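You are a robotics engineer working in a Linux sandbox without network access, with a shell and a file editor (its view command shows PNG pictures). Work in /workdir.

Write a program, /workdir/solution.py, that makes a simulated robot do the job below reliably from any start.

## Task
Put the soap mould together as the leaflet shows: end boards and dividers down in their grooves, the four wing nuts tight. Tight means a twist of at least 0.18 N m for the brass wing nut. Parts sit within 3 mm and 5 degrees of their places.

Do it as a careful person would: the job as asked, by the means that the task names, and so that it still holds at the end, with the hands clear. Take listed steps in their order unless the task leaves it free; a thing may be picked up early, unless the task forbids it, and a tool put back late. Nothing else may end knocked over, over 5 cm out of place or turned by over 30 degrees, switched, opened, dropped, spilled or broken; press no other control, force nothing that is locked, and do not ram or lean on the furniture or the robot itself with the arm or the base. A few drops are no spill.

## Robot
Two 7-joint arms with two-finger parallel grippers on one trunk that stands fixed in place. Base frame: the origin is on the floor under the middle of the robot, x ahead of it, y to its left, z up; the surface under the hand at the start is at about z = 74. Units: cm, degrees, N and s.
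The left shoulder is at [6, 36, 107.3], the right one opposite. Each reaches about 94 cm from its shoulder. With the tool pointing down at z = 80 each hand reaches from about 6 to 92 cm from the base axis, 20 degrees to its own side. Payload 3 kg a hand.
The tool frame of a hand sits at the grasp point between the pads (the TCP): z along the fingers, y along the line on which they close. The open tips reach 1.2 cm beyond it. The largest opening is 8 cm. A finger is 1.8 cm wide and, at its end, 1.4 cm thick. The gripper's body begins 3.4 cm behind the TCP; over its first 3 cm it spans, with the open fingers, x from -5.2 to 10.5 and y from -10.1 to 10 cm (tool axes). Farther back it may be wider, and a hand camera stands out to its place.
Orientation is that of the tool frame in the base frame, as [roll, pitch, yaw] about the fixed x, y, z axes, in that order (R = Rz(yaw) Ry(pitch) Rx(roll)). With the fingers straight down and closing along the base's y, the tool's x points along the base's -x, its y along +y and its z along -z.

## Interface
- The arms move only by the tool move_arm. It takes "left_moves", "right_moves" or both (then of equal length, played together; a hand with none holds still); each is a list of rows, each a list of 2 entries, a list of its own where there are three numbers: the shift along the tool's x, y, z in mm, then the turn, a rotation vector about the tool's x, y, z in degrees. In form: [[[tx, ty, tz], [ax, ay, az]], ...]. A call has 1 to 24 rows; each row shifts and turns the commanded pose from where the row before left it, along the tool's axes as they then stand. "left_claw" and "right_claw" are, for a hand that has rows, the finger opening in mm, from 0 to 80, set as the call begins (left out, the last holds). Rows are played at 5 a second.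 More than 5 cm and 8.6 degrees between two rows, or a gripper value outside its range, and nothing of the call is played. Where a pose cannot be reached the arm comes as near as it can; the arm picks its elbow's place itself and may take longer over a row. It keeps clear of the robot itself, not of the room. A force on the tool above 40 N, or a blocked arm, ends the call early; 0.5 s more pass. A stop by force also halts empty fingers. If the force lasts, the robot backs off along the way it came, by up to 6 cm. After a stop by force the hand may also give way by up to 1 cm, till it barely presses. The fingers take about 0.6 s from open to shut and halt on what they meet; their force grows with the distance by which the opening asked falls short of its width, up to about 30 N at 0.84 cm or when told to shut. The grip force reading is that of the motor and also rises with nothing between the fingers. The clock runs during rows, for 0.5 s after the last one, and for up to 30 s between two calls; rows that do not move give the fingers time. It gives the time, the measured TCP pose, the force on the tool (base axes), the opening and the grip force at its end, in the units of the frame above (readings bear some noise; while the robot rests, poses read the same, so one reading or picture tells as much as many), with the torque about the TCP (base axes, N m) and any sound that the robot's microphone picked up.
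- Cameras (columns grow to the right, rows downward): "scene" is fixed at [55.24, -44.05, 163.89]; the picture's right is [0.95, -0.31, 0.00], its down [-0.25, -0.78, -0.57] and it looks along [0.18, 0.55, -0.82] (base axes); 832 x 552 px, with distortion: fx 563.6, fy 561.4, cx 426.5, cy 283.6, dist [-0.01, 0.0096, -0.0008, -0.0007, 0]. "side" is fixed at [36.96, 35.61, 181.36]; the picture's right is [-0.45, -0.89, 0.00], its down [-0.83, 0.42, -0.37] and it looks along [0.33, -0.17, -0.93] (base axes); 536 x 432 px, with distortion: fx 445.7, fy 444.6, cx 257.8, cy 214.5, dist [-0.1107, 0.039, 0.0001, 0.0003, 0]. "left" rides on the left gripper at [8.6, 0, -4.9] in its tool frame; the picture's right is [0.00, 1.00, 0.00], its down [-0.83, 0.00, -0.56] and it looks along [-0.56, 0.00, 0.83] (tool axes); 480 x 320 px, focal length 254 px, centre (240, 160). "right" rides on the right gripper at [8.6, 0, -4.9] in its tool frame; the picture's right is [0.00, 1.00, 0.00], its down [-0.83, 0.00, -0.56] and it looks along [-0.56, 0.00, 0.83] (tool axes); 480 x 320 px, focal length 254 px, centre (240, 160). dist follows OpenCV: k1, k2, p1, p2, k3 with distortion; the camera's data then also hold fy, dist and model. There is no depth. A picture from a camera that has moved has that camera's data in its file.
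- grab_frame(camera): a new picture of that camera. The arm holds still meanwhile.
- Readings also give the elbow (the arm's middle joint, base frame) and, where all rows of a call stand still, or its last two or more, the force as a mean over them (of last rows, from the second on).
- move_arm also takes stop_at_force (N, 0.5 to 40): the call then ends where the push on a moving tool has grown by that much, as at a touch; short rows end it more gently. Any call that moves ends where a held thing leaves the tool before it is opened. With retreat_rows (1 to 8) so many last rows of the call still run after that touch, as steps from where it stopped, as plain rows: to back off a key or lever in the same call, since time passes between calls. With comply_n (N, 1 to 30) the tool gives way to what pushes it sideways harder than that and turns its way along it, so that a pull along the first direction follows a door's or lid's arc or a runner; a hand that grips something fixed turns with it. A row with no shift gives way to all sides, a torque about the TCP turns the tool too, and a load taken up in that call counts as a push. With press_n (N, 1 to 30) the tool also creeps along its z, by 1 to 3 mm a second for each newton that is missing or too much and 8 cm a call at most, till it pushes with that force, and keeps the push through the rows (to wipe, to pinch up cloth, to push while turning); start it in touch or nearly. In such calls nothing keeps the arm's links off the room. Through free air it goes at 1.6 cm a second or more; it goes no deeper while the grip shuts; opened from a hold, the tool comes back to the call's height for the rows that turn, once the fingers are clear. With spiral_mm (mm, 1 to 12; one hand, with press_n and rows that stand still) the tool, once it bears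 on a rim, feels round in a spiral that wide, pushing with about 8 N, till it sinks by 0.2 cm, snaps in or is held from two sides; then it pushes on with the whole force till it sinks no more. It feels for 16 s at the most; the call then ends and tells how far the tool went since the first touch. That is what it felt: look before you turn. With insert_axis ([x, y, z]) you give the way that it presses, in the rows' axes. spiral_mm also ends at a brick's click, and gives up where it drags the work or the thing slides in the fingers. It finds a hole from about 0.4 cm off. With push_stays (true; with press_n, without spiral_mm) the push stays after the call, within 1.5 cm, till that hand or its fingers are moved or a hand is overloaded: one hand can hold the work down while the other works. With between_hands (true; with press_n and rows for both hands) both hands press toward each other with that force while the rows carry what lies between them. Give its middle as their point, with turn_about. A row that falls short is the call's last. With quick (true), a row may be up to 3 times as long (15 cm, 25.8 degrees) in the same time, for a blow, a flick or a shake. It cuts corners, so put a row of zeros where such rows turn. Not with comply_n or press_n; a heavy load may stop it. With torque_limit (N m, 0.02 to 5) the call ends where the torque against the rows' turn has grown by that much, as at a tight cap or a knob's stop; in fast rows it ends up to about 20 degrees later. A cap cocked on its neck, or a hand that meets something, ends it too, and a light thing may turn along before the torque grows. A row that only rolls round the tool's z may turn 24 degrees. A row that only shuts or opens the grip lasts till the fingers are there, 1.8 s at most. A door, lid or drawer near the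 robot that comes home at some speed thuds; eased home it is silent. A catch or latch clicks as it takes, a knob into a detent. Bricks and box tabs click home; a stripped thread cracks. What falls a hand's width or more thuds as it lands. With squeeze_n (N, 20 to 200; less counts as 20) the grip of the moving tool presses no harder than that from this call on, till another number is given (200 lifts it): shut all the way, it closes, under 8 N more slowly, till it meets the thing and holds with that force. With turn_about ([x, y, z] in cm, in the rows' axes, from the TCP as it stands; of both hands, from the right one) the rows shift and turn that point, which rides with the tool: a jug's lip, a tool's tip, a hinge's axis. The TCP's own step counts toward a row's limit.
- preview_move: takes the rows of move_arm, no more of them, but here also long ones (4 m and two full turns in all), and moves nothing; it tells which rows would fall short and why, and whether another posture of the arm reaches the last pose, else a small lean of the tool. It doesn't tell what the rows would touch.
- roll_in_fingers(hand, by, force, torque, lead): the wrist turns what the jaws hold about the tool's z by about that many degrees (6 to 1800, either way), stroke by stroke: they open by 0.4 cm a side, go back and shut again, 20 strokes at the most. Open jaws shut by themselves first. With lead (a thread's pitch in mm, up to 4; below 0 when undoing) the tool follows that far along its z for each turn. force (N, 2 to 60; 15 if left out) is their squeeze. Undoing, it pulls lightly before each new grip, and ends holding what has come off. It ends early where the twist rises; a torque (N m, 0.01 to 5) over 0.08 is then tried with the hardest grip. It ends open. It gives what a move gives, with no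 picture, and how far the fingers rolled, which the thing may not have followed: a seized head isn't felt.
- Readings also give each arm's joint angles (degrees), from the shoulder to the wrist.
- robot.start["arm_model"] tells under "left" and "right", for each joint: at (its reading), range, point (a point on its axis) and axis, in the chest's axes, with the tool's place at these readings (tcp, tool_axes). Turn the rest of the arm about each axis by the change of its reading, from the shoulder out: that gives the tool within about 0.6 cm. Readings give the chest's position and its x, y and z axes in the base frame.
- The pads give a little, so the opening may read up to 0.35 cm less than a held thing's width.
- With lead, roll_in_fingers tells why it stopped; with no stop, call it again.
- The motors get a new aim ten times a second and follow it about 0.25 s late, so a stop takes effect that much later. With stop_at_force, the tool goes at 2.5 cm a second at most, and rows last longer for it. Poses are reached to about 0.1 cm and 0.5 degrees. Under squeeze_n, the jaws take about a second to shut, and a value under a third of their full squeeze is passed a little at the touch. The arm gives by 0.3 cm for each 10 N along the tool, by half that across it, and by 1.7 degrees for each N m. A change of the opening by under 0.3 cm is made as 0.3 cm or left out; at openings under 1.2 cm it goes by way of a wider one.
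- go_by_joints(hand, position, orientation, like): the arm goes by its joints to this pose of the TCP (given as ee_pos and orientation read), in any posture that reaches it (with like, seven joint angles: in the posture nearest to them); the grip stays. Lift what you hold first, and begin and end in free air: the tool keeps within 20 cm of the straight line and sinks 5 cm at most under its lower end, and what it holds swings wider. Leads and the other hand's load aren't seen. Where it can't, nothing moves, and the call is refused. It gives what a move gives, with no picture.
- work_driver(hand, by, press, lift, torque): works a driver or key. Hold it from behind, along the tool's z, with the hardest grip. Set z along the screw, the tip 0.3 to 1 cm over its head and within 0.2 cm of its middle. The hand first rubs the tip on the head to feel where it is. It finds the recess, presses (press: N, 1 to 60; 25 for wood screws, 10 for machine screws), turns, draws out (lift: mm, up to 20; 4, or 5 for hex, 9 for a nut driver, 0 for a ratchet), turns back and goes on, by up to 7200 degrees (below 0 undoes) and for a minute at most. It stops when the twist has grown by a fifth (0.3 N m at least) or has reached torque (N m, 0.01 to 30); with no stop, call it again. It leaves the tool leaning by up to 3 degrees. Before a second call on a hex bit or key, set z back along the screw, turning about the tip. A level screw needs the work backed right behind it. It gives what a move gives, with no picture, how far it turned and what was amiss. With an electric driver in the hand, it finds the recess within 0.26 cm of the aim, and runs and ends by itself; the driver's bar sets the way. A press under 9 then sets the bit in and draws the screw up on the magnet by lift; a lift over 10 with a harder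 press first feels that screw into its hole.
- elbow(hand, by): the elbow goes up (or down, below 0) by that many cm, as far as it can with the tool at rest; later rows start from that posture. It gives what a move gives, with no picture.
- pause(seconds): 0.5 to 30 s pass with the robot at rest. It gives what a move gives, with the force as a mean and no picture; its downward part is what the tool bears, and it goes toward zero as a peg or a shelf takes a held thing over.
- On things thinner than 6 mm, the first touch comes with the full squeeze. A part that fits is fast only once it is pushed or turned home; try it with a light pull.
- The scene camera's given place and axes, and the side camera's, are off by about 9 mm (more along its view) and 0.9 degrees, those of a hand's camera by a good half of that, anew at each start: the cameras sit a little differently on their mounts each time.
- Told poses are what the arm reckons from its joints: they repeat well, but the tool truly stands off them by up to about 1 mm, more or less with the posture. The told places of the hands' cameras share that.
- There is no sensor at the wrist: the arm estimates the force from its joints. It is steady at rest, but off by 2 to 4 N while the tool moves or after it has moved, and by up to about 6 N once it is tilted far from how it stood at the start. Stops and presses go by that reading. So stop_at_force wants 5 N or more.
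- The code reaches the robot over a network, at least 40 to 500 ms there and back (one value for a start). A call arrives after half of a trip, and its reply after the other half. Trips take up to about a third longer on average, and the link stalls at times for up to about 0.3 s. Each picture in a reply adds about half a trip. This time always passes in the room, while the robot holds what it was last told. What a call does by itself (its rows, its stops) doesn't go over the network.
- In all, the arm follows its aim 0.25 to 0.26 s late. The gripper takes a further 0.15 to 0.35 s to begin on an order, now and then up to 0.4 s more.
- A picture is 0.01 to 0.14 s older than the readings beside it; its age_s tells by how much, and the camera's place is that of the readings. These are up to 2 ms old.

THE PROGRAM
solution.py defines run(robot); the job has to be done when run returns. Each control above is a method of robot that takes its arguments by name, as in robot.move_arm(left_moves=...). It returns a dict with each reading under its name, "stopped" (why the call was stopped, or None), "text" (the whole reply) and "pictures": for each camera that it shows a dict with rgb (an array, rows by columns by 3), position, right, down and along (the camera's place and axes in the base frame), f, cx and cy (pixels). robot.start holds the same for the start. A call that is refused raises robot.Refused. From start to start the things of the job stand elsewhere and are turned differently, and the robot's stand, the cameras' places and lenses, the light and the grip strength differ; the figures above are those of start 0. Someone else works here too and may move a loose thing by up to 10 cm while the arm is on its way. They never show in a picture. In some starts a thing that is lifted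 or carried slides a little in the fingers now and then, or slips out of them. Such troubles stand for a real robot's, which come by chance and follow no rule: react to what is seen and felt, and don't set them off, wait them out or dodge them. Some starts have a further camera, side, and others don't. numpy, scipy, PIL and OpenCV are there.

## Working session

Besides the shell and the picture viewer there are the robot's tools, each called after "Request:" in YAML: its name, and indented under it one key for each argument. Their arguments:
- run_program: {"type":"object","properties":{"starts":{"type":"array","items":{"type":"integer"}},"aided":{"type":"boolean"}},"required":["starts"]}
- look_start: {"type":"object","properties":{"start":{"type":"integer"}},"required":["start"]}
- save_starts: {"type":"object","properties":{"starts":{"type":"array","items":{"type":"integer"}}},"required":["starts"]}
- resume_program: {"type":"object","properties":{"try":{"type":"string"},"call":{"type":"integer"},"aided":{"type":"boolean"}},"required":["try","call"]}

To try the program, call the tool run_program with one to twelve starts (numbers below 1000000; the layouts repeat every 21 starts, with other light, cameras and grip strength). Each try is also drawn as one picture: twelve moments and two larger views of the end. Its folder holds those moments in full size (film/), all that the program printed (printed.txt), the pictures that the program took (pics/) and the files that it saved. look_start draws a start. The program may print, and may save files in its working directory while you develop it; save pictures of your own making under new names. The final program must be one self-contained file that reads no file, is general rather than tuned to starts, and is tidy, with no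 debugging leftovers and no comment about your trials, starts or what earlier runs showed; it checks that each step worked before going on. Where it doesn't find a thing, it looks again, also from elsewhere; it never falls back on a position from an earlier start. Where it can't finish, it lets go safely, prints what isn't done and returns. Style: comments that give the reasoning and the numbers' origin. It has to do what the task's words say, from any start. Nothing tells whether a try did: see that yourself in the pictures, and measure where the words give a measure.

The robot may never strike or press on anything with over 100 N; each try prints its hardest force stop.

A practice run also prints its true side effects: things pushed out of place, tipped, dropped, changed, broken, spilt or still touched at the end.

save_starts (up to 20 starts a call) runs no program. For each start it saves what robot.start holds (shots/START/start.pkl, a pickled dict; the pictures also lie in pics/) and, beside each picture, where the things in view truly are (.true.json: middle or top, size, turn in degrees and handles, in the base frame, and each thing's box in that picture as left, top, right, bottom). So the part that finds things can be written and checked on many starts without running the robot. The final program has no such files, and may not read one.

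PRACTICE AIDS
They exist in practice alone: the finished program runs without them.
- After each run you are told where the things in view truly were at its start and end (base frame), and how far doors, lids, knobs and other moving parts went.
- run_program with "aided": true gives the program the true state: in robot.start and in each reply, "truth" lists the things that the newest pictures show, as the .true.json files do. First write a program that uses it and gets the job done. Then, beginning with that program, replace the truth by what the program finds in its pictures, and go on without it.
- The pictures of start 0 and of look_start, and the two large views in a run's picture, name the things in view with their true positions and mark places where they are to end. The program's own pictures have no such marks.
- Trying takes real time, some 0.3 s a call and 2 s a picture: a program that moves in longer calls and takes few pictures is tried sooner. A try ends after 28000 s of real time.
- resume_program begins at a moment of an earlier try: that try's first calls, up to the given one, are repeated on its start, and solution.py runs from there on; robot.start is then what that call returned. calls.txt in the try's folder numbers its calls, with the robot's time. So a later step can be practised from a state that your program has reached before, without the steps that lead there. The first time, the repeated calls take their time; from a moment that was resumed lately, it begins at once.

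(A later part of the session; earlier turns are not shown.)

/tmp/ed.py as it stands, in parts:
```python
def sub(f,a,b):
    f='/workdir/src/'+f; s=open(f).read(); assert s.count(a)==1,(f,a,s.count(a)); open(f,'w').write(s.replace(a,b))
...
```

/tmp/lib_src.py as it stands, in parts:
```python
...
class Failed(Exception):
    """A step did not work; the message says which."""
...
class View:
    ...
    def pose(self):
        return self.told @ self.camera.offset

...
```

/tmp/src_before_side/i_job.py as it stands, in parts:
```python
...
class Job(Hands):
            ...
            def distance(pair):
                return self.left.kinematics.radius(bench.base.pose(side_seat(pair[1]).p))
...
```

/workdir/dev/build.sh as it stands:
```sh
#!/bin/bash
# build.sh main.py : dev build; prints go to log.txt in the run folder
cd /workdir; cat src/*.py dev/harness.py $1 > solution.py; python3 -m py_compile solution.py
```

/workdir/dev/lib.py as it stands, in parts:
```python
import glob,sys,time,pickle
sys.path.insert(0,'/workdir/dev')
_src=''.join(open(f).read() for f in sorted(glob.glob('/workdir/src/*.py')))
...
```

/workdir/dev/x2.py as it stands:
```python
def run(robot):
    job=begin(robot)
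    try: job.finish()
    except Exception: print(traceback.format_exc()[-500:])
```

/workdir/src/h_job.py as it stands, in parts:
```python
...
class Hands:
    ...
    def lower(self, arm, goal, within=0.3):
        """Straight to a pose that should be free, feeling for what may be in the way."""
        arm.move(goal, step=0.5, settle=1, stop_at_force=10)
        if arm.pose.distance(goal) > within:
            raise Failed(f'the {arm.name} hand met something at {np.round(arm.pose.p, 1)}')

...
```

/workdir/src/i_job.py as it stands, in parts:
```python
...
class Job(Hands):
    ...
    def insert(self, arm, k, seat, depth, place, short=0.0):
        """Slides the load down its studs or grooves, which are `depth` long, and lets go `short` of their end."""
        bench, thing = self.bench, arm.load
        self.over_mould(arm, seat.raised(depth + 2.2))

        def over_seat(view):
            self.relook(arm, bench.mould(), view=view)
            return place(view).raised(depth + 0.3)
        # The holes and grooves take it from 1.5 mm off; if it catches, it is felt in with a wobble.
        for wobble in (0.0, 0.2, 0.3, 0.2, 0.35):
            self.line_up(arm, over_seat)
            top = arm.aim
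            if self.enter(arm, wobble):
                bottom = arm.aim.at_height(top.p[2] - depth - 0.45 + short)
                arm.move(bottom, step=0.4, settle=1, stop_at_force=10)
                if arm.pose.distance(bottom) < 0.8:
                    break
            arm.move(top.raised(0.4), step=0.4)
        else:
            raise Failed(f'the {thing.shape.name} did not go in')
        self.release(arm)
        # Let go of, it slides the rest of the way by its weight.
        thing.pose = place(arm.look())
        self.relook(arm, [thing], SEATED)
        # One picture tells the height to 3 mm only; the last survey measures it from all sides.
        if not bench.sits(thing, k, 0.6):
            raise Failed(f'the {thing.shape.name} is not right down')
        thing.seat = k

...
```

```bash
cd /workdir; grep -n "Looking again" runs/078_start1080/log.txt | cut -c1-150; n=$(grep -n "end board did not go in" runs/078_start1080/log.txt | head -1 | cut -d: -f1); sed -n "$((n-110)),${n}p" runs/078_start1080/log.txt | grep -v "slid\|held share" | cut -c1-170 | sed 's/ q\[[^]]*\]//' | head -64
```

```text
172:Looking again: the left arm did not get to [79.5 35.2 77.7]: stopped in row 10 (left hand): the held thing left the tool; the commanded pose is no
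400:Looking again: the end board did not go in.
504:Looking again: the right arm did not get to [62.8 -4.2 87.9]: stopped in row 4 (right hand): the held thing left the tool; the commanded pose is n
661:Looking again: the right arm did not get to [59.6  0.1 89.5]: stopped in row 14 (right hand): the held thing left the tool; the commanded pose is 
741:Looking again: the divider is not where it was.
798:Looking again: the fingers missed the wing nut.
858:Looking again: the left arm did not get to [80.  42.  77.8]: stopped in row 5 (left hand): the held thing left the tool; the commanded pose is now
1447:Looking again: the left arm did not get to [60.9 38.5 78.1]: stopped in row 23 (left hand): the held thing left the tool; the commanded pose is n
    fit base+2  share 0.94 [59.75  6.12 73.88] r[ 0.    0.   88.27] d[ 0.   -0.01 -0.01] [ 0.    0.   -0.02]
    fit side  share 0.99 [64.48  6.02 75.7 ] r[-0.    0.01 88.51] d[ 0.01 -0.01  0.  ] [ 0.   -0.    0.01]
    fit side  share 0.82 [55.08  6.23 75.71] r[  0.12  -0.26 -91.55] d[-0.    0.01  0.  ] [-0.    0.   -0.01]
    line_up [0.04 0.08 0.05]
238 t418.8 r move<line_up n2 p[59.55 -4.12 86.33] e[-0.06  0.01  0.04] F[-2.3 -0.4  0.9] Tz-0.05 o0.9
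    fit base+2  share 0.93 [59.71  6.13 73.89] r[ 0.    0.   88.31] d[-0.04  0.01  0.01] [0.   0.   0.04]
    fit side  share 0.99 [64.45  6.03 75.71] r[-0.    0.01 88.54] d[ 0.01 -0.01  0.  ] [ 0.    0.   -0.01]
    fit side  share 0.81 [55.04  6.25 75.72] r[  0.12  -0.26 -91.5 ] d[0. 0. 0.] [-0.   -0.    0.01]
    line_up [0.02 0.05 0.07]
240 t421.6 r enter<insert n8 p[59.57 -4.14 85.38] e[-0.03 -0.03 -0.01] F[-2.6 -0.1  1.3] Tz0.02 o0.87
    sunk [0.95 0.88]
242 t424.9 r move<insert n13 p[59.65 -4.16 81.99] e[ 0.05 -0.04  1.35] F[-2.2  0.2  2. ] Tz0.22 o0.87 STOP stopped in row 12 (right hand): the
243 t428.0 r move<insert n12 p[59.54 -4.12 86.64] e[-0.07 -0.   -0.05] F[-1.8  0.6  0.6] Tz-0.12 o0.87
    fit base+2  share 0.92 [59.71  6.15 73.9 ] r[ 0.    0.   88.39] d[-0.    0.02  0.01] [0.   0.   0.08]
    fit side  share 0.99 [64.46  6.05 75.71] r[-0.    0.01 88.59] d[ 0.01 -0.    0.  ] [-0.   -0.   -0.03]
    fit side  share 0.78 [55.04  6.26 75.72] r[  0.12  -0.26 -91.47] d[-0.  0.  0.] [-0.    0.   -0.05]
    line_up [0.03 0.03 0.35]
245 t429.6 r move<line_up n2 p[59.51 -4.1  86.27] e[-0.13  0.03 -0.08] F[-0.6  0.   1.6] Tz0.12 o0.87
    fit base+2  share 0.93 [59.72  6.15 73.89] r[ 0.    0.   88.44] d[ 0.02  0.   -0.  ] [0.   0.   0.05]
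    fit side  share 0.99 [64.48  6.06 75.71] r[-0.    0.01 88.62] d[ 0.01 -0.    0.  ] [-0.    0.   -0.01]
    fit side  share 0.81 [55.06  6.27 75.72] r[  0.12  -0.26 -91.45] d[0.01 0.01 0.  ] [-0.    0.   -0.02]
    line_up [0.03 0.02 0.02]
248 t437.5 r enter<insert n30 p[59.57 -4.09 85.41] e[-0.06  0.04 -0.04] F[-2.7 -0.4  1. ] Tz0.14 o0.87
    sunk [0.87 0.88]
250 t440.9 r move<insert n13 p[59.64 -4.09 81.96] e[0.   0.03 1.26] F[-2.6 -0.7  1.9] Tz0.07 o0.87 STOP stopped in row 12 (right hand): the fo
251 t444.0 r move<insert n12 p[59.6  -4.12 86.68] e[-0.04  0.01 -0.07] F[-1.5 -0.1  0.3] Tz-0.05 o0.87
    fit base+2  share 0.94 [59.72  6.14 73.92] r[ 0.    0.   88.49] d[-0.   -0.01  0.03] [0.   0.   0.05]
    fit side  share 1.00 [64.5   6.06 75.74] r[-0.    0.01 88.59] d[0.02 0.   0.  ] [ 0.    0.   -0.08]
    fit side  share 0.81 [55.06  6.26 75.75] r[  0.12  -0.26 -91.35] d[0. 0. 0.] [-0.   -0.    0.05]
    line_up [0.01 0.02 0.43]
253 t445.6 r move<line_up n2 p[59.57 -4.11 86.38] e[-0.05  0.01  0.04] F[-1.5  0.8  0.2] Tz-0.08 o0.87
    fit base+2  share 0.94 [59.71  6.14 73.91] r[ 0.    0.   88.53] d[-0.01 -0.   -0.01] [0.   0.   0.05]
    fit side  share 1.00 [64.5   6.06 75.73] r[-0.    0.01 88.6 ] d[0.01 0.   0.  ] [-0.    0.   -0.04]
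    fit side  share 0.83 [55.05  6.26 75.74] r[  0.12  -0.26 -91.27] d[0.01 0.01 0.  ] [-0.   -0.    0.03]
    line_up [0.02 0.01 0.1 ]
256 t453.5 r enter<insert n30 p[59.55 -4.17 85.39] e[-0.08 -0.05 -0.05] F[-0.1  0.4  1. ] Tz0.13 o0.87
    sunk [0.98 0.99]
258 t456.8 r move<insert n13 p[59.61 -4.1  81.98] e[-0.03  0.03  1.29] F[-0.2  0.5  2. ] Tz-0.14 o0.87 STOP stopped in row 11 (right hand): th
259 t459.9 r move<insert n12 p[59.53 -4.18 86.71] e[-0.1  -0.06 -0.03] F[-2.2  0.7 -0.4] Tz0.08 o0.87
    fit base+2  share 0.92 [59.74  6.13 73.9 ] r[ 0.    0.   88.53] d[ 0.02 -0.02 -0.01] [ 0.  0. -0.]
    fit side  share 0.99 [64.54  6.04 75.72] r[-0.    0.01 88.55] d[ 0.02 -0.    0.  ] [-0.    0.   -0.04]
    fit side  share 0.78 [55.07  6.24 75.72] r[  0.12  -0.26 -91.27] d[-0.01 -0.01  0.  ] [-0.   -0.    0.01]
    line_up [0.07 0.06 0.42]
261 t461.6 r move<line_up n2 p[59.66 -4.13 86.35] e[-0.04 -0.05  0.02] F[-1.2 -0.1  1.3] Tz-0.06 o0.87
    fit base+2  share 0.92 [59.71  6.13 73.92] r[ 0.    0.   88.51] d[-0.03  0.    0.02] [ 0.    0.   -0.02]
    fit side  share 1.00 [64.52  6.04 75.74] r[-0.    0.01 88.53] d[ 0.01 -0.    0.  ] [ 0.  0. -0.]
    fit side  share 0.78 [55.04  6.25 75.75] r[  0.12  -0.26 -91.27] d[-0.    0.01  0.  ] [-0.    0.    0.02]
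    line_up [0.07 0.03 0.07]
264 t469.5 r enter<insert n30 p[59.61 -4.15 85.44] e[-0.09 -0.06  0.  ] F[-1.   0.7  2.3] Tz0.02 o0.87
    sunk [0.87 0.9 ]
266 t472.8 r move<insert n13 p[59.7  -4.12 81.99] e[ 0.01 -0.04  1.3 ] F[-2.7  0.7  4.5] Tz0.19 o0.87 STOP stopped in row 11 (right hand): the
267 t475.9 r move<insert n12 p[59.64 -4.12 86.76] e[-0.06 -0.04  0.02] F[-0.4  1.3 -0.8] Tz-0.15 o0.87
    fit base+2  share 0.93 [59.72  6.14 73.94] r[ 0.    0.   88.63] d[0.01 0.02 0.02] [0.   0.   0.12]
    fit side  share 1.00 [64.56  6.06 75.76] r[-0.    0.01 88.62] d[ 0.02 -0.    0.  ] [ 0.    0.   -0.03]
    fit side  share 0.80 [55.05  6.26 75.76] r[  0.12  -0.26 -91.22] d[-0.01 -0.    0.  ] [-0.    0.   -0.06]
    line_up [0.02 0.03 0.48]
269 t477.5 r move<line_up n2 p[59.59 -4.13 86.3 ] e[-0.1  -0.06  0.01] F[0.4 0.9 0.6] Tz0.06 o0.87
    fit base+2  share 0.94 [59.73  6.13 73.91] r[ 0.    0.   88.61] d[ 0.01 -0.01 -0.03] [ 0.    0.   -0.01]
    fit side  share 0.99 [64.58  6.05 75.73] r[-0.    0.01 88.58] d[0.01 0.   0.  ] [-0.   -0.   -0.02]
    fit side  share 0.83 [55.06  6.25 75.74] r[  0.12  -0.26 -91.26] d[0. 0. 0.] [-0.   -0.   -0.03]
    line_up [0.01 0.01 0.01]
272 t485.4 r enter<insert n30 p[59.65 -4.13 85.4 ] e[-0.03 -0.05  0.01] F[-2.5 -0.4  1.6] Tz0.07 o0.87
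    sunk [0.91 0.92]
274 t488.6 r move<insert n13 p[59.66 -4.13 81.96] e[-0.03 -0.05  1.33] F[-1.3 -0.6  1.7] Tz0.07 o0.87 STOP stopped in row 11 (right hand): the
```

```bash
cd /workdir; ls runs/078_start1080/ | grep -E "_02(3|4|7|8|9)|survey" | head -40; grep -n "^survey\|== take\|== insert \|Looking" runs/078_start1080/log.txt | cut -c1-520 | sed -n 1,22p
```

```text
fit_0232.jpg
fit_0234.jpg
fit_0235.jpg
fit_0237.jpg
fit_0239.jpg
fit_0241.jpg
fit_0244.jpg
fit_0246.jpg
fit_0249.jpg
fit_0270.jpg
fit_0273.jpg
survey_1106.pkl
survey_1229.pkl
survey_180.pkl
survey_320.pkl
survey_409.pkl
survey_43.pkl
survey_503.pkl
survey_569.pkl
survey_620.pkl
survey_672.pkl
v_0232.png
v_0232_0.pkl
v_0234.png
v_0234_0.pkl
v_0235.png
v_0235_0.pkl
v_0235_1.pkl
v_0235_2.pkl
v_0235_3.pkl
v_0235_4.pkl
v_0237.png
v_0237_0.pkl
v_0237_1.pkl
v_0237_2.pkl
v_0237_3.pkl
v_0237_4.pkl
v_0239.png
v_0239_0.pkl
v_0239_1.pkl
39:survey 43 took 9.7 [('base', None, [81.7, 8.4, 77.8]), ('slotted block', None, [80.8, -28.1, 75.2]), ('end board', None, [81.7, -38.0, 77.3]), ('divider', None, [81.3, -34.1, 78.2]), ('divider', None, [80.9, -30.1, 78.2]), ('divider', None, [80.5, -26.1, 78.2]), ('divider', None, [80.1, -22.1, 78.2]), ('end board', None, [79.8, -18.1, 77.3]), ('side', None, [71.4, 43.8, 76.6]), ('side', None, [80.9, 36.9, 76.6]), ('wing nut', None, [61.2, 21.5, 74.6]), ('wing nut', None, [67.8, -4.8, 74.6]), ('wing nut', None, [
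42:== take 43 t=67.3 ['left', 'wing nut']
78:== take 75 t=135.4 ['left', 'side']
85:== insert 81 t=146.0 ['left', 1]
122:== take 100 t=170.4 ['left', 'wing nut']
143:== take 114 t=197.8 ['left', 'wing nut']
163:== take 128 t=225.2 ['left', 'wing nut']
172:Looking again: the left arm did not get to [79.5 35.2 77.7]: stopped in row 10 (left hand): the held thing left the tool; the commanded pose is now the measured one.
212:survey 180 took 13.0 [('base', None, [75.8, 9.2, 77.8]), ('side', 1, [75.2, 13.9, 78.4]), ('slotted block', None, [80.8, -28.1, 75.2]), ('end board', None, [81.7, -38.0, 77.3]), ('divider', None, [81.3, -34.1, 78.2]), ('divider', None, [80.9, -30.1, 78.2]), ('divider', None, [80.5, -26.1, 78.3]), ('divider', None, [80.1, -22.1, 78.2]), ('end board', None, [79.8, -18.1, 77.3]), ('side', None, [71.4, 43.8, 76.6]), ('wing nut', None, [71.4, 49.3, 74.5]), ('wing nut', None, [64.0, 52.3, 74.6]), ('wing nut', None, [
238:== take 204 t=360.8 ['left', 'side']
245:== insert 211 t=376.2 ['left', 0]
270:== take 224 t=393.6 ['right', 'end board']
279:== insert 232 t=410.7 ['right', 0]
400:Looking again: the end board did not go in.
451:survey 320 took 13.3 [('base', None, [59.7, 6.2, 77.8]), ('side', 0, [64.5, 6.1, 78.4]), ('side', 1, [55.0, 6.3, 78.4]), ('slotted block', None, [80.8, -28.1, 75.1]), ('divider', None, [81.3, -34.1, 78.2]), ('divider', None, [81.2, -30.3, 78.2]), ('divider', None, [80.6, -26.4, 78.2]), ('divider', None, [80.1, -22.1, 78.2]), ('end board', None, [79.8, -18.1, 77.3]), ('wing nut', None, [64.0, 52.3, 74.6]), ('wing nut', None, [71.4, 49.4, 74.6]), ('wing nut', None, [78.0, 54.0, 74.6]), ('end board', None, [72.3, 
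476:== take 338 t=605.5 ['right', 'end board']
493:== take 354 t=637.4 ['right', 'end board']
502:== insert 364 t=658.1 ['right', 0]
504:Looking again: the right arm did not get to [62.8 -4.2 87.9]: stopped in row 4 (right hand): the held thing left the tool; the commanded pose is now the measured one.
553:survey 409 took 14.1 [('base', None, [59.7, 6.2, 77.8]), ('side', 0, [64.5, 6.1, 78.3]), ('side', 1, [55.0, 6.3, 78.4]), ('slotted block', None, [80.8, -28.1, 75.1]), ('divider', None, [81.3, -34.1, 78.2]), ('divider', None, [81.2, -30.3, 78.2]), ('divider', None, [80.6, -26.4, 78.2]), ('divider', None, [80.1, -22.1, 78.2]), ('end board', None, [79.8, -18.1, 77.3]), ('wing nut', None, [69.5, 0.4, 74.8]), ('wing nut', None, [71.4, 49.4, 74.6]), ('wing nut', None, [78.0, 54.0, 74.6]), ('wing nut', None, [64.0, 52
557:== take 409 t=727.6 ['right', 'end board']
566:== insert 417 t=757.4 ['right', 0]
```

```bash
cd /workdir; grep "^survey 320" runs/078_start1080/log.txt | cut -c300-900;  grep "^survey 409" runs/078_start1080/log.txt | cut -c300-900; sed -n 400,412p runs/078_start1080/log.txt | cut -c1-200; python3 - <<'E'
import cv2,numpy as np
d='/workdir/runs/078_start1080/'
ims=[cv2.imread(d+f) for f in ('v_0232.png','v_0241.png','v_0244.png','v_0273.png')]
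cv2.imwrite('/tmp/m.png',np.vstack([np.hstack(ims[:2]),np.hstack(ims[2:])]))
E
```

```text
None, [80.1, -22.1, 78.2]), ('end board', None, [79.8, -18.1, 77.3]), ('wing nut', None, [64.0, 52.3, 74.6]), ('wing nut', None, [71.4, 49.4, 74.6]), ('wing nut', None, [78.0, 54.0, 74.6]), ('end board', None, [72.3, -35.8, 74.4])]
None, [80.1, -22.1, 78.2]), ('end board', None, [79.8, -18.1, 77.3]), ('wing nut', None, [69.5, 0.4, 74.8]), ('wing nut', None, [71.4, 49.4, 74.6]), ('wing nut', None, [78.0, 54.0, 74.6]), ('wing nut', None, [64.0, 52.3, 74.6]), ('end board', None, [57.7, -17.9, 76.5])]
Looking again: the end board did not go in.
== let_go 275 t=491.7 []
278 t495.2 r travel<let_go n17 p[ 77.44 -31.22  89.21] e[-4.36  6.84  6.94] F[-0.9  1.1  2.4] Tz0.24 o0.0 q[-7,42,13,85,-11,55,-175] STOP stopped in row 11 (right hand): the held thing left the tool; 
Letting go here: the right arm did not get to [ 81.8 -38.1  82.3]: stopped in row 11 (right hand): the held thing left the tool; the commanded pose is now the measured one.
279 t497.0 r grip<let_go n4 p[ 77.44 -31.17  89.24] e[0.   0.05 0.03] F[-0.9  0.3  1.5] Tz0.22 o1.71 q[-7,42,13,85,-11,55,-175]
280 t498.1 r move<let_go n2 p[ 77.37 -31.23  91.81] e[-0.07 -0.01  0.01] F[-1.7  3.2 -0.5] Tz-0.04 o1.71 q[-7,40,14,84,-10,58,-175]
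== survey 280 t=498.1 [0]
282 t504.5 r travel<survey n25 p[ 61.99 -37.97 108.  ] e[-0.01  0.03  0.  ] F[-1.4  1.1  0.2] Tz0.08 o8.0 q[6,7,-8,107,1,74,-3]
284 t506.9 r travel<survey n7 p[ 62.03 -13.94 107.99] e[ 0.03  0.06 -0.01] F[-0.3 -1.1  1.2] Tz0.05 o8.0 q[18,14,3,98,2,76,20]
286 t510.7 r travel<survey n14 p[ 67.95 -29.98 103.98] e[-0.05  0.02 -0.02] F[-0.3  3.2  2. ] Tz-0.12 o8.0 q[6,16,4,102,-18,65,-72]
288 t514.2 r travel<survey n13 p[ 68.01 -14.   102.  ] e[0.01 0.   0.  ] F[0.5 2.5 0.3] Tz-0.15 o8.0 q[9,15,12,112,-22,38,-134]
290 t516.3 r travel<survey n1 p[ 67.98 -13.99 101.98] e[-0.02  0.01 -0.02] F[0.4 2.4 1.3] Tz-0.15 o8.0 q[9,15,12,112,-22,38,-134]
292 t518.1 r travel<survey n4 p[ 65.92 -10.    92.  ] e[-0.08  0.    0.  ] F[-0.5  1.7  1.7] Tz-0.06 o8.0 q[11,26,14,110,-19,38,-132]
```

View /tmp/m.png

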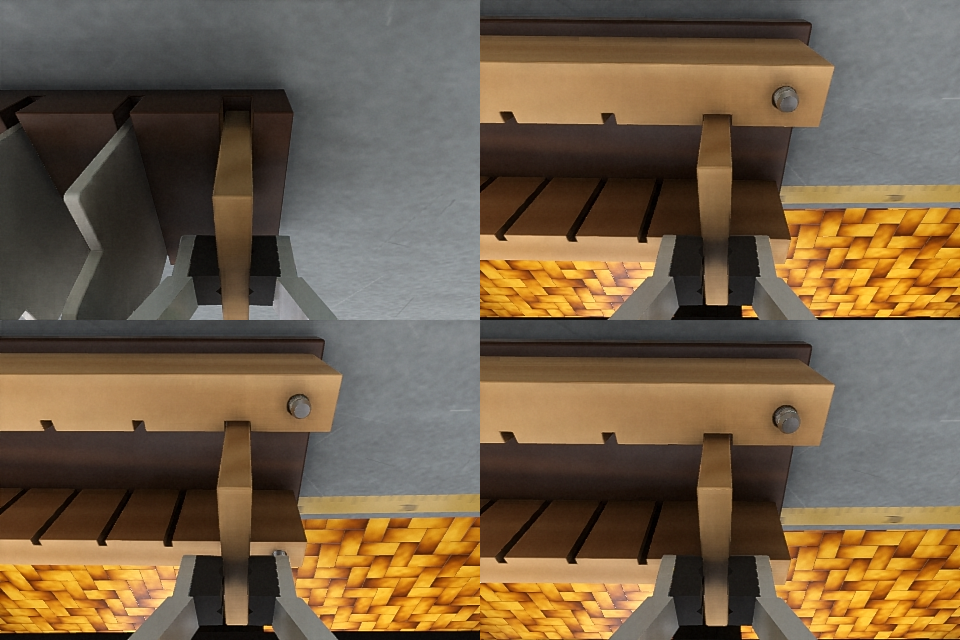

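```bash
cd /workdir; python3 - <<'E'
import sys; sys.path.insert(0,'/workdir/dev')
from ed import *
sub('i_job.py','''                if arm.pose.distance(bottom) < 0.8:
                    break
''','''                # Once it is well over half way in, it finds its own way better than the fingers lead it.
                if arm.pose.distance(bottom) < (0.8 if short else 2.0):
                    break
''')
sub('h_job.py','''raise Failed(f'the {arm.name} hand met something at {np.round(arm.pose.p, 1)}')''','''raise Failed(f'the {arm.name} hand did not get down to {np.round(goal.p, 1)}: {arm.stopped}')''')
E
sleep 200; cat /tmp/nuts.txt | cut -c1-150 | tail -25; pgrep -f t_nuts
```

```text
0 25 slide(59,9,-88) l[83 40]:t0,w3.8,s69.3 l[78 16]:t34,w3.8,s65.7^ L l[77 34]:t0,w3.8,s62.7 l[78 22]:t34,w3.8,s67.2^ L l[67 55]:t34,w3.8,s69.2^ L sl
1 4 r[79 -4]:t10,w2.0,s70.1 r[ 60 -26]:t34,w3.8,s58.9^ L l[77  6]:t0,w2.0,s69.5 l[70 30]:t34,w3.8,s54.8^ L l[77 34]:t34,w3.8,s66.6^ L l[72 48]:t34,w3.
2 5 slide(61,4,89) l[79 30]:t34,w3.8,s64.3^ L l[78  1]:t10,w3.8,s68.2 l[60 32]:t34,w3.8,s53.2^ L l[73 33]:t0,w3.8,s59.8 l[60 32]:t34,w3.8,s59.6^ L l[7
3 26 slide(74,-3,15) l[69 10]:t0,w2.0,s60.5 slide(64,4,-88) l[64 42]:t34,w3.8,s51.8^ L l[89 15]:t30,w2.0,s70.6 l[76 30]:t34,w3.8,s61.3^ L l[78 12]:t0,
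4 6 slide(61,3,91) l[86 31]:t10,w3.8,s70.3 l[72 30]:t34,w3.8,s68.2^ L l[75 23]:t0,w3.8,s62.9 l[72 30]:t34,w3.8,s65.2^ L l[69 55]:t0,w3.8,s57.5 l[72 30
5 9 l[61 22]:t34,w3.8,s52.9^ l[68 25]:t0,w3.8,s55.5 slide(63,3,89) L l[80 30]:t34,w3.8,s67.7^ L l[88 18]:t30,w2.0,s68.7 l[76 30]:t34,w3.8,s63.7^ L l[7
6 6 slide(79,10,0) slide(63,4,88) l[82 62]:t10,w3.8,s70.5 l[80 28]:t34,w3.8,s66.4^ L l[77 -5]:t10,w2.0,s71.2 l[64 32]:t34,w3.8,s62.5^ L l[73 26]:t10,w
7 19 l[71 26]:t10,w3.8,s58.4 slide(62,4,92) l[62 34]:t34,w3.8,s56.2^ L l[87 27]:t10,w3.8,s70.3 l[64 32]:t34,w3.8,s58.4^ L l[77 28]:t34,w3.8,s59.8^ L s
8 10 l[77 35]:t0,w2.0,s63.1 slide(85,16,100) slide(81,20,106) l[62 17]:t0,w3.8,s51.5 l[66 23]:t0,w2.0,s53.5 l[68  6]:t10,w3.8,s61.1 slide(61,4,90) l[7
9 9 l[84 23]:t10,w3.8,s68.7 slide(75,9,-172) l[61 22]:t0,w2.0,s49.8 l[68 -5]:t0,w3.8,s66.6 l[ 62 -12]:t34,w3.8,s62.2^ slide(61,4,-92) L l[66 54]:t34,w
10 8 slide(61,3,-92) l[91 25]:t35,w2.0,s71.0 l[72 30]:t34,w3.8,s56.0^ L l[84 33]:t0,w3.8,s69.8 l[80 24]:t34,w3.8,s63.6^ L l[76 40]:t0,w3.8,s62.9 l[72 
11 23 l[59  5]:t0,w2.0,s53.6 slide(61,3,-89) l[60 30]:t34,w3.8,s59.7^ L l[89 23]:t20,w2.0,s70.3 l[60 30]:t34,w3.8,s59.8^ L l[76 22]:t0,w3.8,s62.9 l[60
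12 7 l[72 18]:t0,w2.0,s60.8 slide(61,9,98) l[76 32]:t34,w3.8,s64.6^ L l[83 29]:t0,w3.8,s69.4 l[78 26]:t34,w3.8,s63.7^ L l[83 20]:t10,w3.8,s69.2 l[78 2
13 9 l[64 21]:t34,w3.8,s57.5^ l[70 10]:t34,w3.8,s67.3^ slide(61,3,89) L L l[89  7]:t35,w3.8,s71.5 l[70 30]:t34,w3.8,s62.7^ L l[79 29]:t0,w3.8,s66.0 l[
14 5 slide(61,4,-91) l[90 32]:t20,w2.0,s70.2 l[74 30]:t34,w3.8,s66.6^ L l[85 27]:t10,w3.8,s68.5 l[74 30]:t34,w3.8,s67.0^ L l[80 20]:t34,w3.8,s67.2^ L 
15 4 slide(61,4,-91) l[90 29]:t34,w3.8,s69.5^ L l[77 22]:t0,w2.0,s64.6 l[80 24]:t34,w3.8,s67.1^ L l[71 28]:t0,w3.8,s58.3 l[74 30]:t34,w3.8,s65.6^ L l[
16 7 l[62 17]:t0,w3.8,s51.8 slide(61,7,-89) l[66 50]:t34,w3.8,s59.8^ L l[85 16]:t10,w3.8,s70.5 l[72 34]:t34,w3.8,s65.2^ L l[82 48]:t0,w3.8,s68.9 l[72 
17 29 l[59 -1]:t0,w3.8,s57.1 r[63 18]:t34,w3.8,s64.2^ slide(61,3,-89) L l[76 42]:t34,w3.8,s67.0^ L slide(61,21,-89) r[87 -6]:t35,w2.0,s70.4 r[ 80 -46]
18 7 l[72 21]:t30,w2.0,s63.1 slide(61,3,-92) slide(61,3,-92) l[70 32]:t34,w3.8,s54.5^ L l[82 37]:t0,w2.0,s68.4 l[78 26]:t34,w3.8,s66.4^ L l[66 27]:t34
19 5 l[90 51]:t40,w2.0,s70.3 l[64 34]:t34,w3.8,s63.0^ L l[84  3]:t30,w2.0,s69.1 l[70 34]:t34,w3.8,s69.0^ L l[81 20]:t34,w3.8,s67.5^ L l[71 47]:t0,w3.8
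20 7 slide(61,3,86) l[88 25]:t20,w2.0,s69.6 l[70 30]:t34,w3.8,s55.0^ L l[88  8]:t30,w2.0,s71.1 l[70 30]:t34,w3.8,s60.1^ L l[84 17]:t10,w2.0,s69.1 l[70
```

```bash
cd /workdir; grep -c FAILED /tmp/nuts.txt; dev/build.sh dev/x2.py; cd dev; (for s in "SIDE 0 42" "END 0 42" "DIVIDER 0 42"; do OMP_NUM_THREADS=1 nice timeout 1500 python3 fuzz.py $s; done > /tmp/fuzz.txt 2>&1 &)
```

```text
0
```

Request:
run_program:
  starts: [1084]

```text
start 1084: the program ran to its end; ended at 1496 s after 800 calls; force stops 0; side effects: none; picture: runs/080_start1084/film.png
truly, at the start (base frame, cm): mould base middle [73.0, -4.9, 77.8], turned 174.0 degrees; mould side middle [74.0, 34.5, 76.6], turned 0.0 degrees; mould side middle [70.0, 43.5, 76.6], turned 180.0 degrees; end board middle [81.6, -19.7, 77.4], turned -96.0 degrees; mould divider middle [81.2, -23.7, 78.3], turned -96.0 degrees; mould divider middle [80.7, -27.6, 78.3], turned -96.0 degrees; mould divider middle [80.3, -31.6, 78.3], turned -96.0 degrees; mould divider middle [79.8, -35.6, 78.3], turned -96.0 degrees; end board middle [79.4, -39.6, 77.4], turned -96.0 degrees; brass wing nut middle [64.2, 21.0, 74.6], turned 153.0 degrees; brass wing nut middle [79.4, 28.8, 74.6], turned 155.0 degrees; brass wing nut middle [89.4, 7.3, 74.6], turned -116.0 degrees; brass wing nut middle [69.6, 10.1, 74.6], turned 134.0 degrees; slotted block middle [80.5, -29.6, 75.2], turned -96.0 degrees
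truly, at the end (base frame, cm): mould base middle [61.7, 3.9, 77.8], turned 95.0 degrees; mould side middle [66.4, 4.3, 78.4], turned 95.0 degrees; mould side middle [57.0, 3.5, 78.4], turned -85.0 degrees; end board middle [60.8, 14.1, 78.4], turned -85.0 degrees; mould divider middle [61.1, 9.8, 79.3], turned -85.0 degrees; mould divider middle [61.5, 5.9, 79.3], turned -85.0 degrees; mould divider middle [61.9, 1.9, 79.3], turned -85.0 degrees; mould divider middle [62.2, -2.1, 79.3], turned 95.0 degrees; end board middle [62.5, -6.4, 78.4], turned 95.0 degrees; brass wing nut middle [65.3, 17.0, 82.0], turned -91.0 degrees; brass wing nut middle [67.5, -8.5, 82.0], turned -114.0 degrees; brass wing nut middle [58.1, -9.3, 82.0], turned -126.0 degrees; brass wing nut middle [55.9, 16.2, 82.0], turned -93.0 degrees; slotted block middle [80.5, -29.6, 75.2], turned -96.0 degrees
Looking again: the wing nut is not where it was. (285)
Looking again: the wing nut did not come tight. (704)
The mould is together. (800)
```

```bash
cd /workdir; cat /tmp/fuzz.txt | cut -c1-200 | tail; n=$(grep -n "did not come tight" runs/080_start1084/log.txt | head -1 | cut -d: -f1); sed -n "$((n-22)),${n}p" runs/080_start1084/log.txt | cut -c1-170 | sed 's/ q\[[^]]*\]//'; grep -n "twist\|screw_down" runs/080_start1084/log.txt | tail -22 | cut -c1-80 | tr '\n' ';'
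```

```text
DIVIDER_32 9 ok drop[ 71 -19] r-divi[ 60 -24]_ seat
DIVIDER_33 20 ok drop[76  0] slide-divider(75,10) l-divi[70 36]_ seat
DIVIDER_34 15 ok drop[78 -9] r-divi[ 60 -24]_ seat
DIVIDER_35 3 ok drop[ 67 -16] seat
DIVIDER_36 7 ok drop[ 65 -38] r-divi[ 60 -24]_ seat
DIVIDER_37 45 ok drop[ 55 -23] slide-divider(57,-26) slide-divider(57,-31) slide-divider(62,-40) r-divi[ 60 -36]_ seat
DIVIDER_38 15 ok drop[ 65 -22] r-divi[ 78 -18]_ seat
DIVIDER_39 7 ok drop[ 70 -17] seat
DIVIDER_40 302 ok drop[82 -3] seat l-wing[76 54]_ slide-base(63,29) l-divi[64  2]_ l-wing[60 56]_ slide-base(67,16) slide-base(66,12) slide-base(72,22) slide-base(67,16) slide-base(66,12) slide-base(7
DIVIDER_41 8 ok drop[ 76 -14] r-divi[ 60 -34]_ seat
687 t1284.5 l grip<screw_down n5 p[58.21 -9.23 82.52] e[ 0.04 -0.02  0.01] F[ 0.3 -0.9  3.3] Tz-0.16 o1.43
688 t1291.2 l screw<screw_down n23 p[58.19 -9.18 82.44] e[ 0.02  0.03 -0.07] F[ 3.4 -2.4 -0.8] Tz0.11 o1.43
689 t1293.8 l grip<screw_down n4 p[58.18 -9.17 82.55] e[0.01 0.04 0.04] F[ 2.1 -1.5  2.2] Tz0.1 o5.02
    twist 0.009999999999999995 True
690 t1296.2 l roll<screw_down n9 p[58.21 -9.25 82.54] e[ 0.04 -0.04  0.03] F[ 1.3 -1.6  1.3] Tz-0.18 o5.02
691 t1298.6 l grip<screw_down n5 p[58.21 -9.23 82.53] e[ 0.04 -0.02  0.02] F[ 0.9 -1.3  1.3] Tz-0.18 o1.39
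692 t1303.8 l screw<screw_down n23 p[58.2  -9.14 82.45] e[ 0.03  0.07 -0.06] F[3.1 1.3 2.9] Tz-0.2 o1.39
693 t1305.8 l grip<screw_down n4 p[58.18 -9.23 82.55] e[ 0.01 -0.02  0.04] F[ 1.3 -2.   2.7] Tz-0.2 o5.0
    twist 0.0 True
694 t1308.2 l roll<screw_down n9 p[58.15 -9.2  82.52] e[-0.02  0.01  0.01] F[ 2.  -1.1  1.4] Tz-0.09 o5.0
695 t1310.5 l grip<screw_down n5 p[58.17 -9.18 82.52] e[-0.    0.03  0.01] F[ 1.8 -1.1  1.4] Tz-0.11 o1.39
696 t1316.4 l screw<screw_down n23 p[58.16 -9.18 82.43] e[-0.01  0.03 -0.08] F[ 2.4 -2.6 -0.9] Tz-0.04 o1.39
697 t1319.2 l grip<screw_down n4 p[58.18 -9.2  82.51] e[0.01 0.01 0.  ] F[ 2.8 -1.9  1. ] Tz-0.01 o5.0
    twist -0.03 True
698 t1321.6 l roll<screw_down n9 p[58.23 -9.17 82.54] e[0.06 0.04 0.03] F[ 2.7 -0.9  2.5] Tz-0.14 o5.0
699 t1324.0 l grip<screw_down n5 p[58.23 -9.19 82.56] e[0.06 0.02 0.05] F[ 2.7 -0.9  2.4] Tz-0.16 o1.38
700 t1326.6 l screw<screw_down n23 p[58.2  -9.22 82.64] e[ 0.03 -0.01  0.13] F[ 1.6 -0.6  2.9] Tz-0.21 o1.28 STOP stopped in row 8 (left hand): t
701 t1327.4 l screw<screw_down n1 p[58.2  -9.21 82.64] e[0.   0.01 0.  ] F[ 1.8 -0.9  1.4] Tz0.34 o1.29
702 t1329.2 l grip<screw_down n4 p[58.2  -9.21 82.63] e[ 0.    0.01 -0.01] F[1.9 0.2 1.8] Tz-0.23 o5.0
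    twist 0.5700000000000001 False
703 t1330.6 l move<screw_down n4 p[58.21 -9.17 89.67] e[0.01 0.05 0.03] F[2.1 0.9 1.5] Tz-0.18 o5.0
    fit wing nut  share 0.81 [58.36 -9.03 81.33] r[  -0.02   -0.3  -121.73] d[0.19 0.18 0.33] [-0.24 -0.08 10.57]
Looking again: the wing nut did not come tight.
975:694 t1308.2 l roll<screw_down n9 p[58.15 -9.2  82.52] e[-0.02  0.01  0.01] F;976:695 t1310.5 l grip<screw_down n5 p[58.17 -9.18 82.52] e[-0.    0.03  0.01] F;977:696 t1316.4 l screw<screw_down n23 p[58.16 -9.18 82.43] e[-0.01  0.03 -0.08];978:697 t1319.2 l grip<screw_down n4 p[58.18 -9.2  82.51] e[0.01 0.01 0.  ] F[ 2;979:    twist -0.03 True;980:698 t1321.6 l roll<screw_down n9 p[58.23 -9.17 82.54] e[0.06 0.04 0.03] F[ 2;981:699 t1324.0 l grip<screw_down n5 p[58.23 -9.19 82.56] e[0.06 0.02 0.05] F[ 2;982:700 t1326.6 l screw<screw_down n23 p[58.2  -9.22 82.64] e[ 0.03 -0.01  0.13];983:701 t1327.4 l screw<screw_down n1 p[58.2  -9.21 82.64] e[0.   0.01 0.  ] F[ ;984:702 t1329.2 l grip<screw_down n4 p[58.2  -9.21 82.63] e[ 0.    0.01 -0.01] F;985:    twist 0.5700000000000001 False;986:703 t1330.6 l move<screw_down n4 p[58.21 -9.17 89.67] e[0.01 0.05 0.03] F[2.;1032:== screw_down 747 t=1391.3 ['left', 1];1033:748 t1408.2 l travel<screw_down n10 p[58.16 -9.29 88.78] e[0.03 0.01 0.03] ;1036:751 t1409.8 l travel<screw_down n2 p[58.2  -9.14 85.75] e[-0.01  0.09 -0.  ;1038:753 t1414.1 l grip<screw_down n5 p[58.23 -9.16 82.74] e[ 0.02  0.07 -0.01] ;1039:754 t1415.7 l screw<screw_down n23 p[58.18 -9.18 82.86] e[-0.03  0.05  0.36;1040:755 t1416.5 l screw<screw_down n1 p[58.18 -9.18 82.87] e[0.   0.   0.01] F[;1041:756 t1417.3 l screw<screw_down n1 p[58.19 -9.18 82.87] e[0.01 0.   0.01] F[;1042:757 t1419.1 l grip<screw_down n4 p[58.18 -9.18 82.87] e[0.   0.   0.01] F[1;1043:    twist 0.67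 False;1044:758 t1420.5 l move<screw_down n4 p[58.16 -9.12 89.81] e[-0.02  0.06 -0.05] ;
```

```bash
grep -c " ok" /tmp/fuzz.txt; grep -v " ok" /tmp/fuzz.txt | cut -c1-260; grep DIVIDER_40 /tmp/fuzz.txt | cut -c1-600; sed -n 50,90p /workdir/dev/fuzz.py
```

```text
120
END_19 13 FAILED no hand can take the end board drop[84 -3]
END_23 21 FAILED no hand can take the end board drop[83 -2] seat
END_24 19 FAILED no hand can take the end board drop[ 69 -25] seat
END_31 38 FAILED no hand can take the end board drop[83 -1]
END_39 18 FAILED no hand can take the end board drop[72 -6]
END_40 14 FAILED no hand can take the end board drop[79 -4]
DIVIDER_40 302 ok drop[82 -3] seat l-wing[76 54]_ slide-base(63,29) l-divi[64  2]_ l-wing[60 56]_ slide-base(67,16) slide-base(66,12) slide-base(72,22) slide-base(67,16) slide-base(66,12) slide-base(72,22) slide-base(67,16) slide-base(66,12) slide-base(72,22) slide-base(67,16) 
    b=true_bench(int(tag.split('_')[1])%21); names={v.name:v for v in SHAPES.values()}; b.things=[]
    for n,p,R,seat,racked in pickle.load(open(f'/tmp/drop_{tag}.pkl','rb')):
        t=Thing(names[n],Pose(p,R)); t.seat,t.racked=seat,racked; b.things.append(t)
    return b
if __name__=='__main__':
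    shape=SHAPES[sys.argv[1]]; seeds=range(int(sys.argv[2]),int(sys.argv[3])) if len(sys.argv)==4 and ',' not in sys.argv[2] else map(int,sys.argv[2].strip(',').split(','))
    for seed in seeds:
        j=J(true_bench(seed%21),shape,np.random.default_rng(seed)); j.tag=f'{sys.argv[1]}_{seed}'; t0=time.time(); last=None; res='ok'
        for t in j.bench.things: t.racked=t.shape in(END,DIVIDER)
        for _ in range(5):
            try: j.work(); res='nodrop' if not j.dropped else 'ok'; break
            except Slip: pass
            except Done: res='ok'; break
            except Failed as e:
                res='FAILED '+str(e)
                if last==j.after: break
                last=j.after
        if res.startswith('F'): Image.fromarray(np.hstack([getattr(j,'pic',draw(j.bench,[],3)),draw(j.bench,[],3)])).save(f'/tmp/fz_{j.tag}.png')
        print(j.tag,round(time.time()-t0),res,' '.join(j.log)[:260],flush=True)
```

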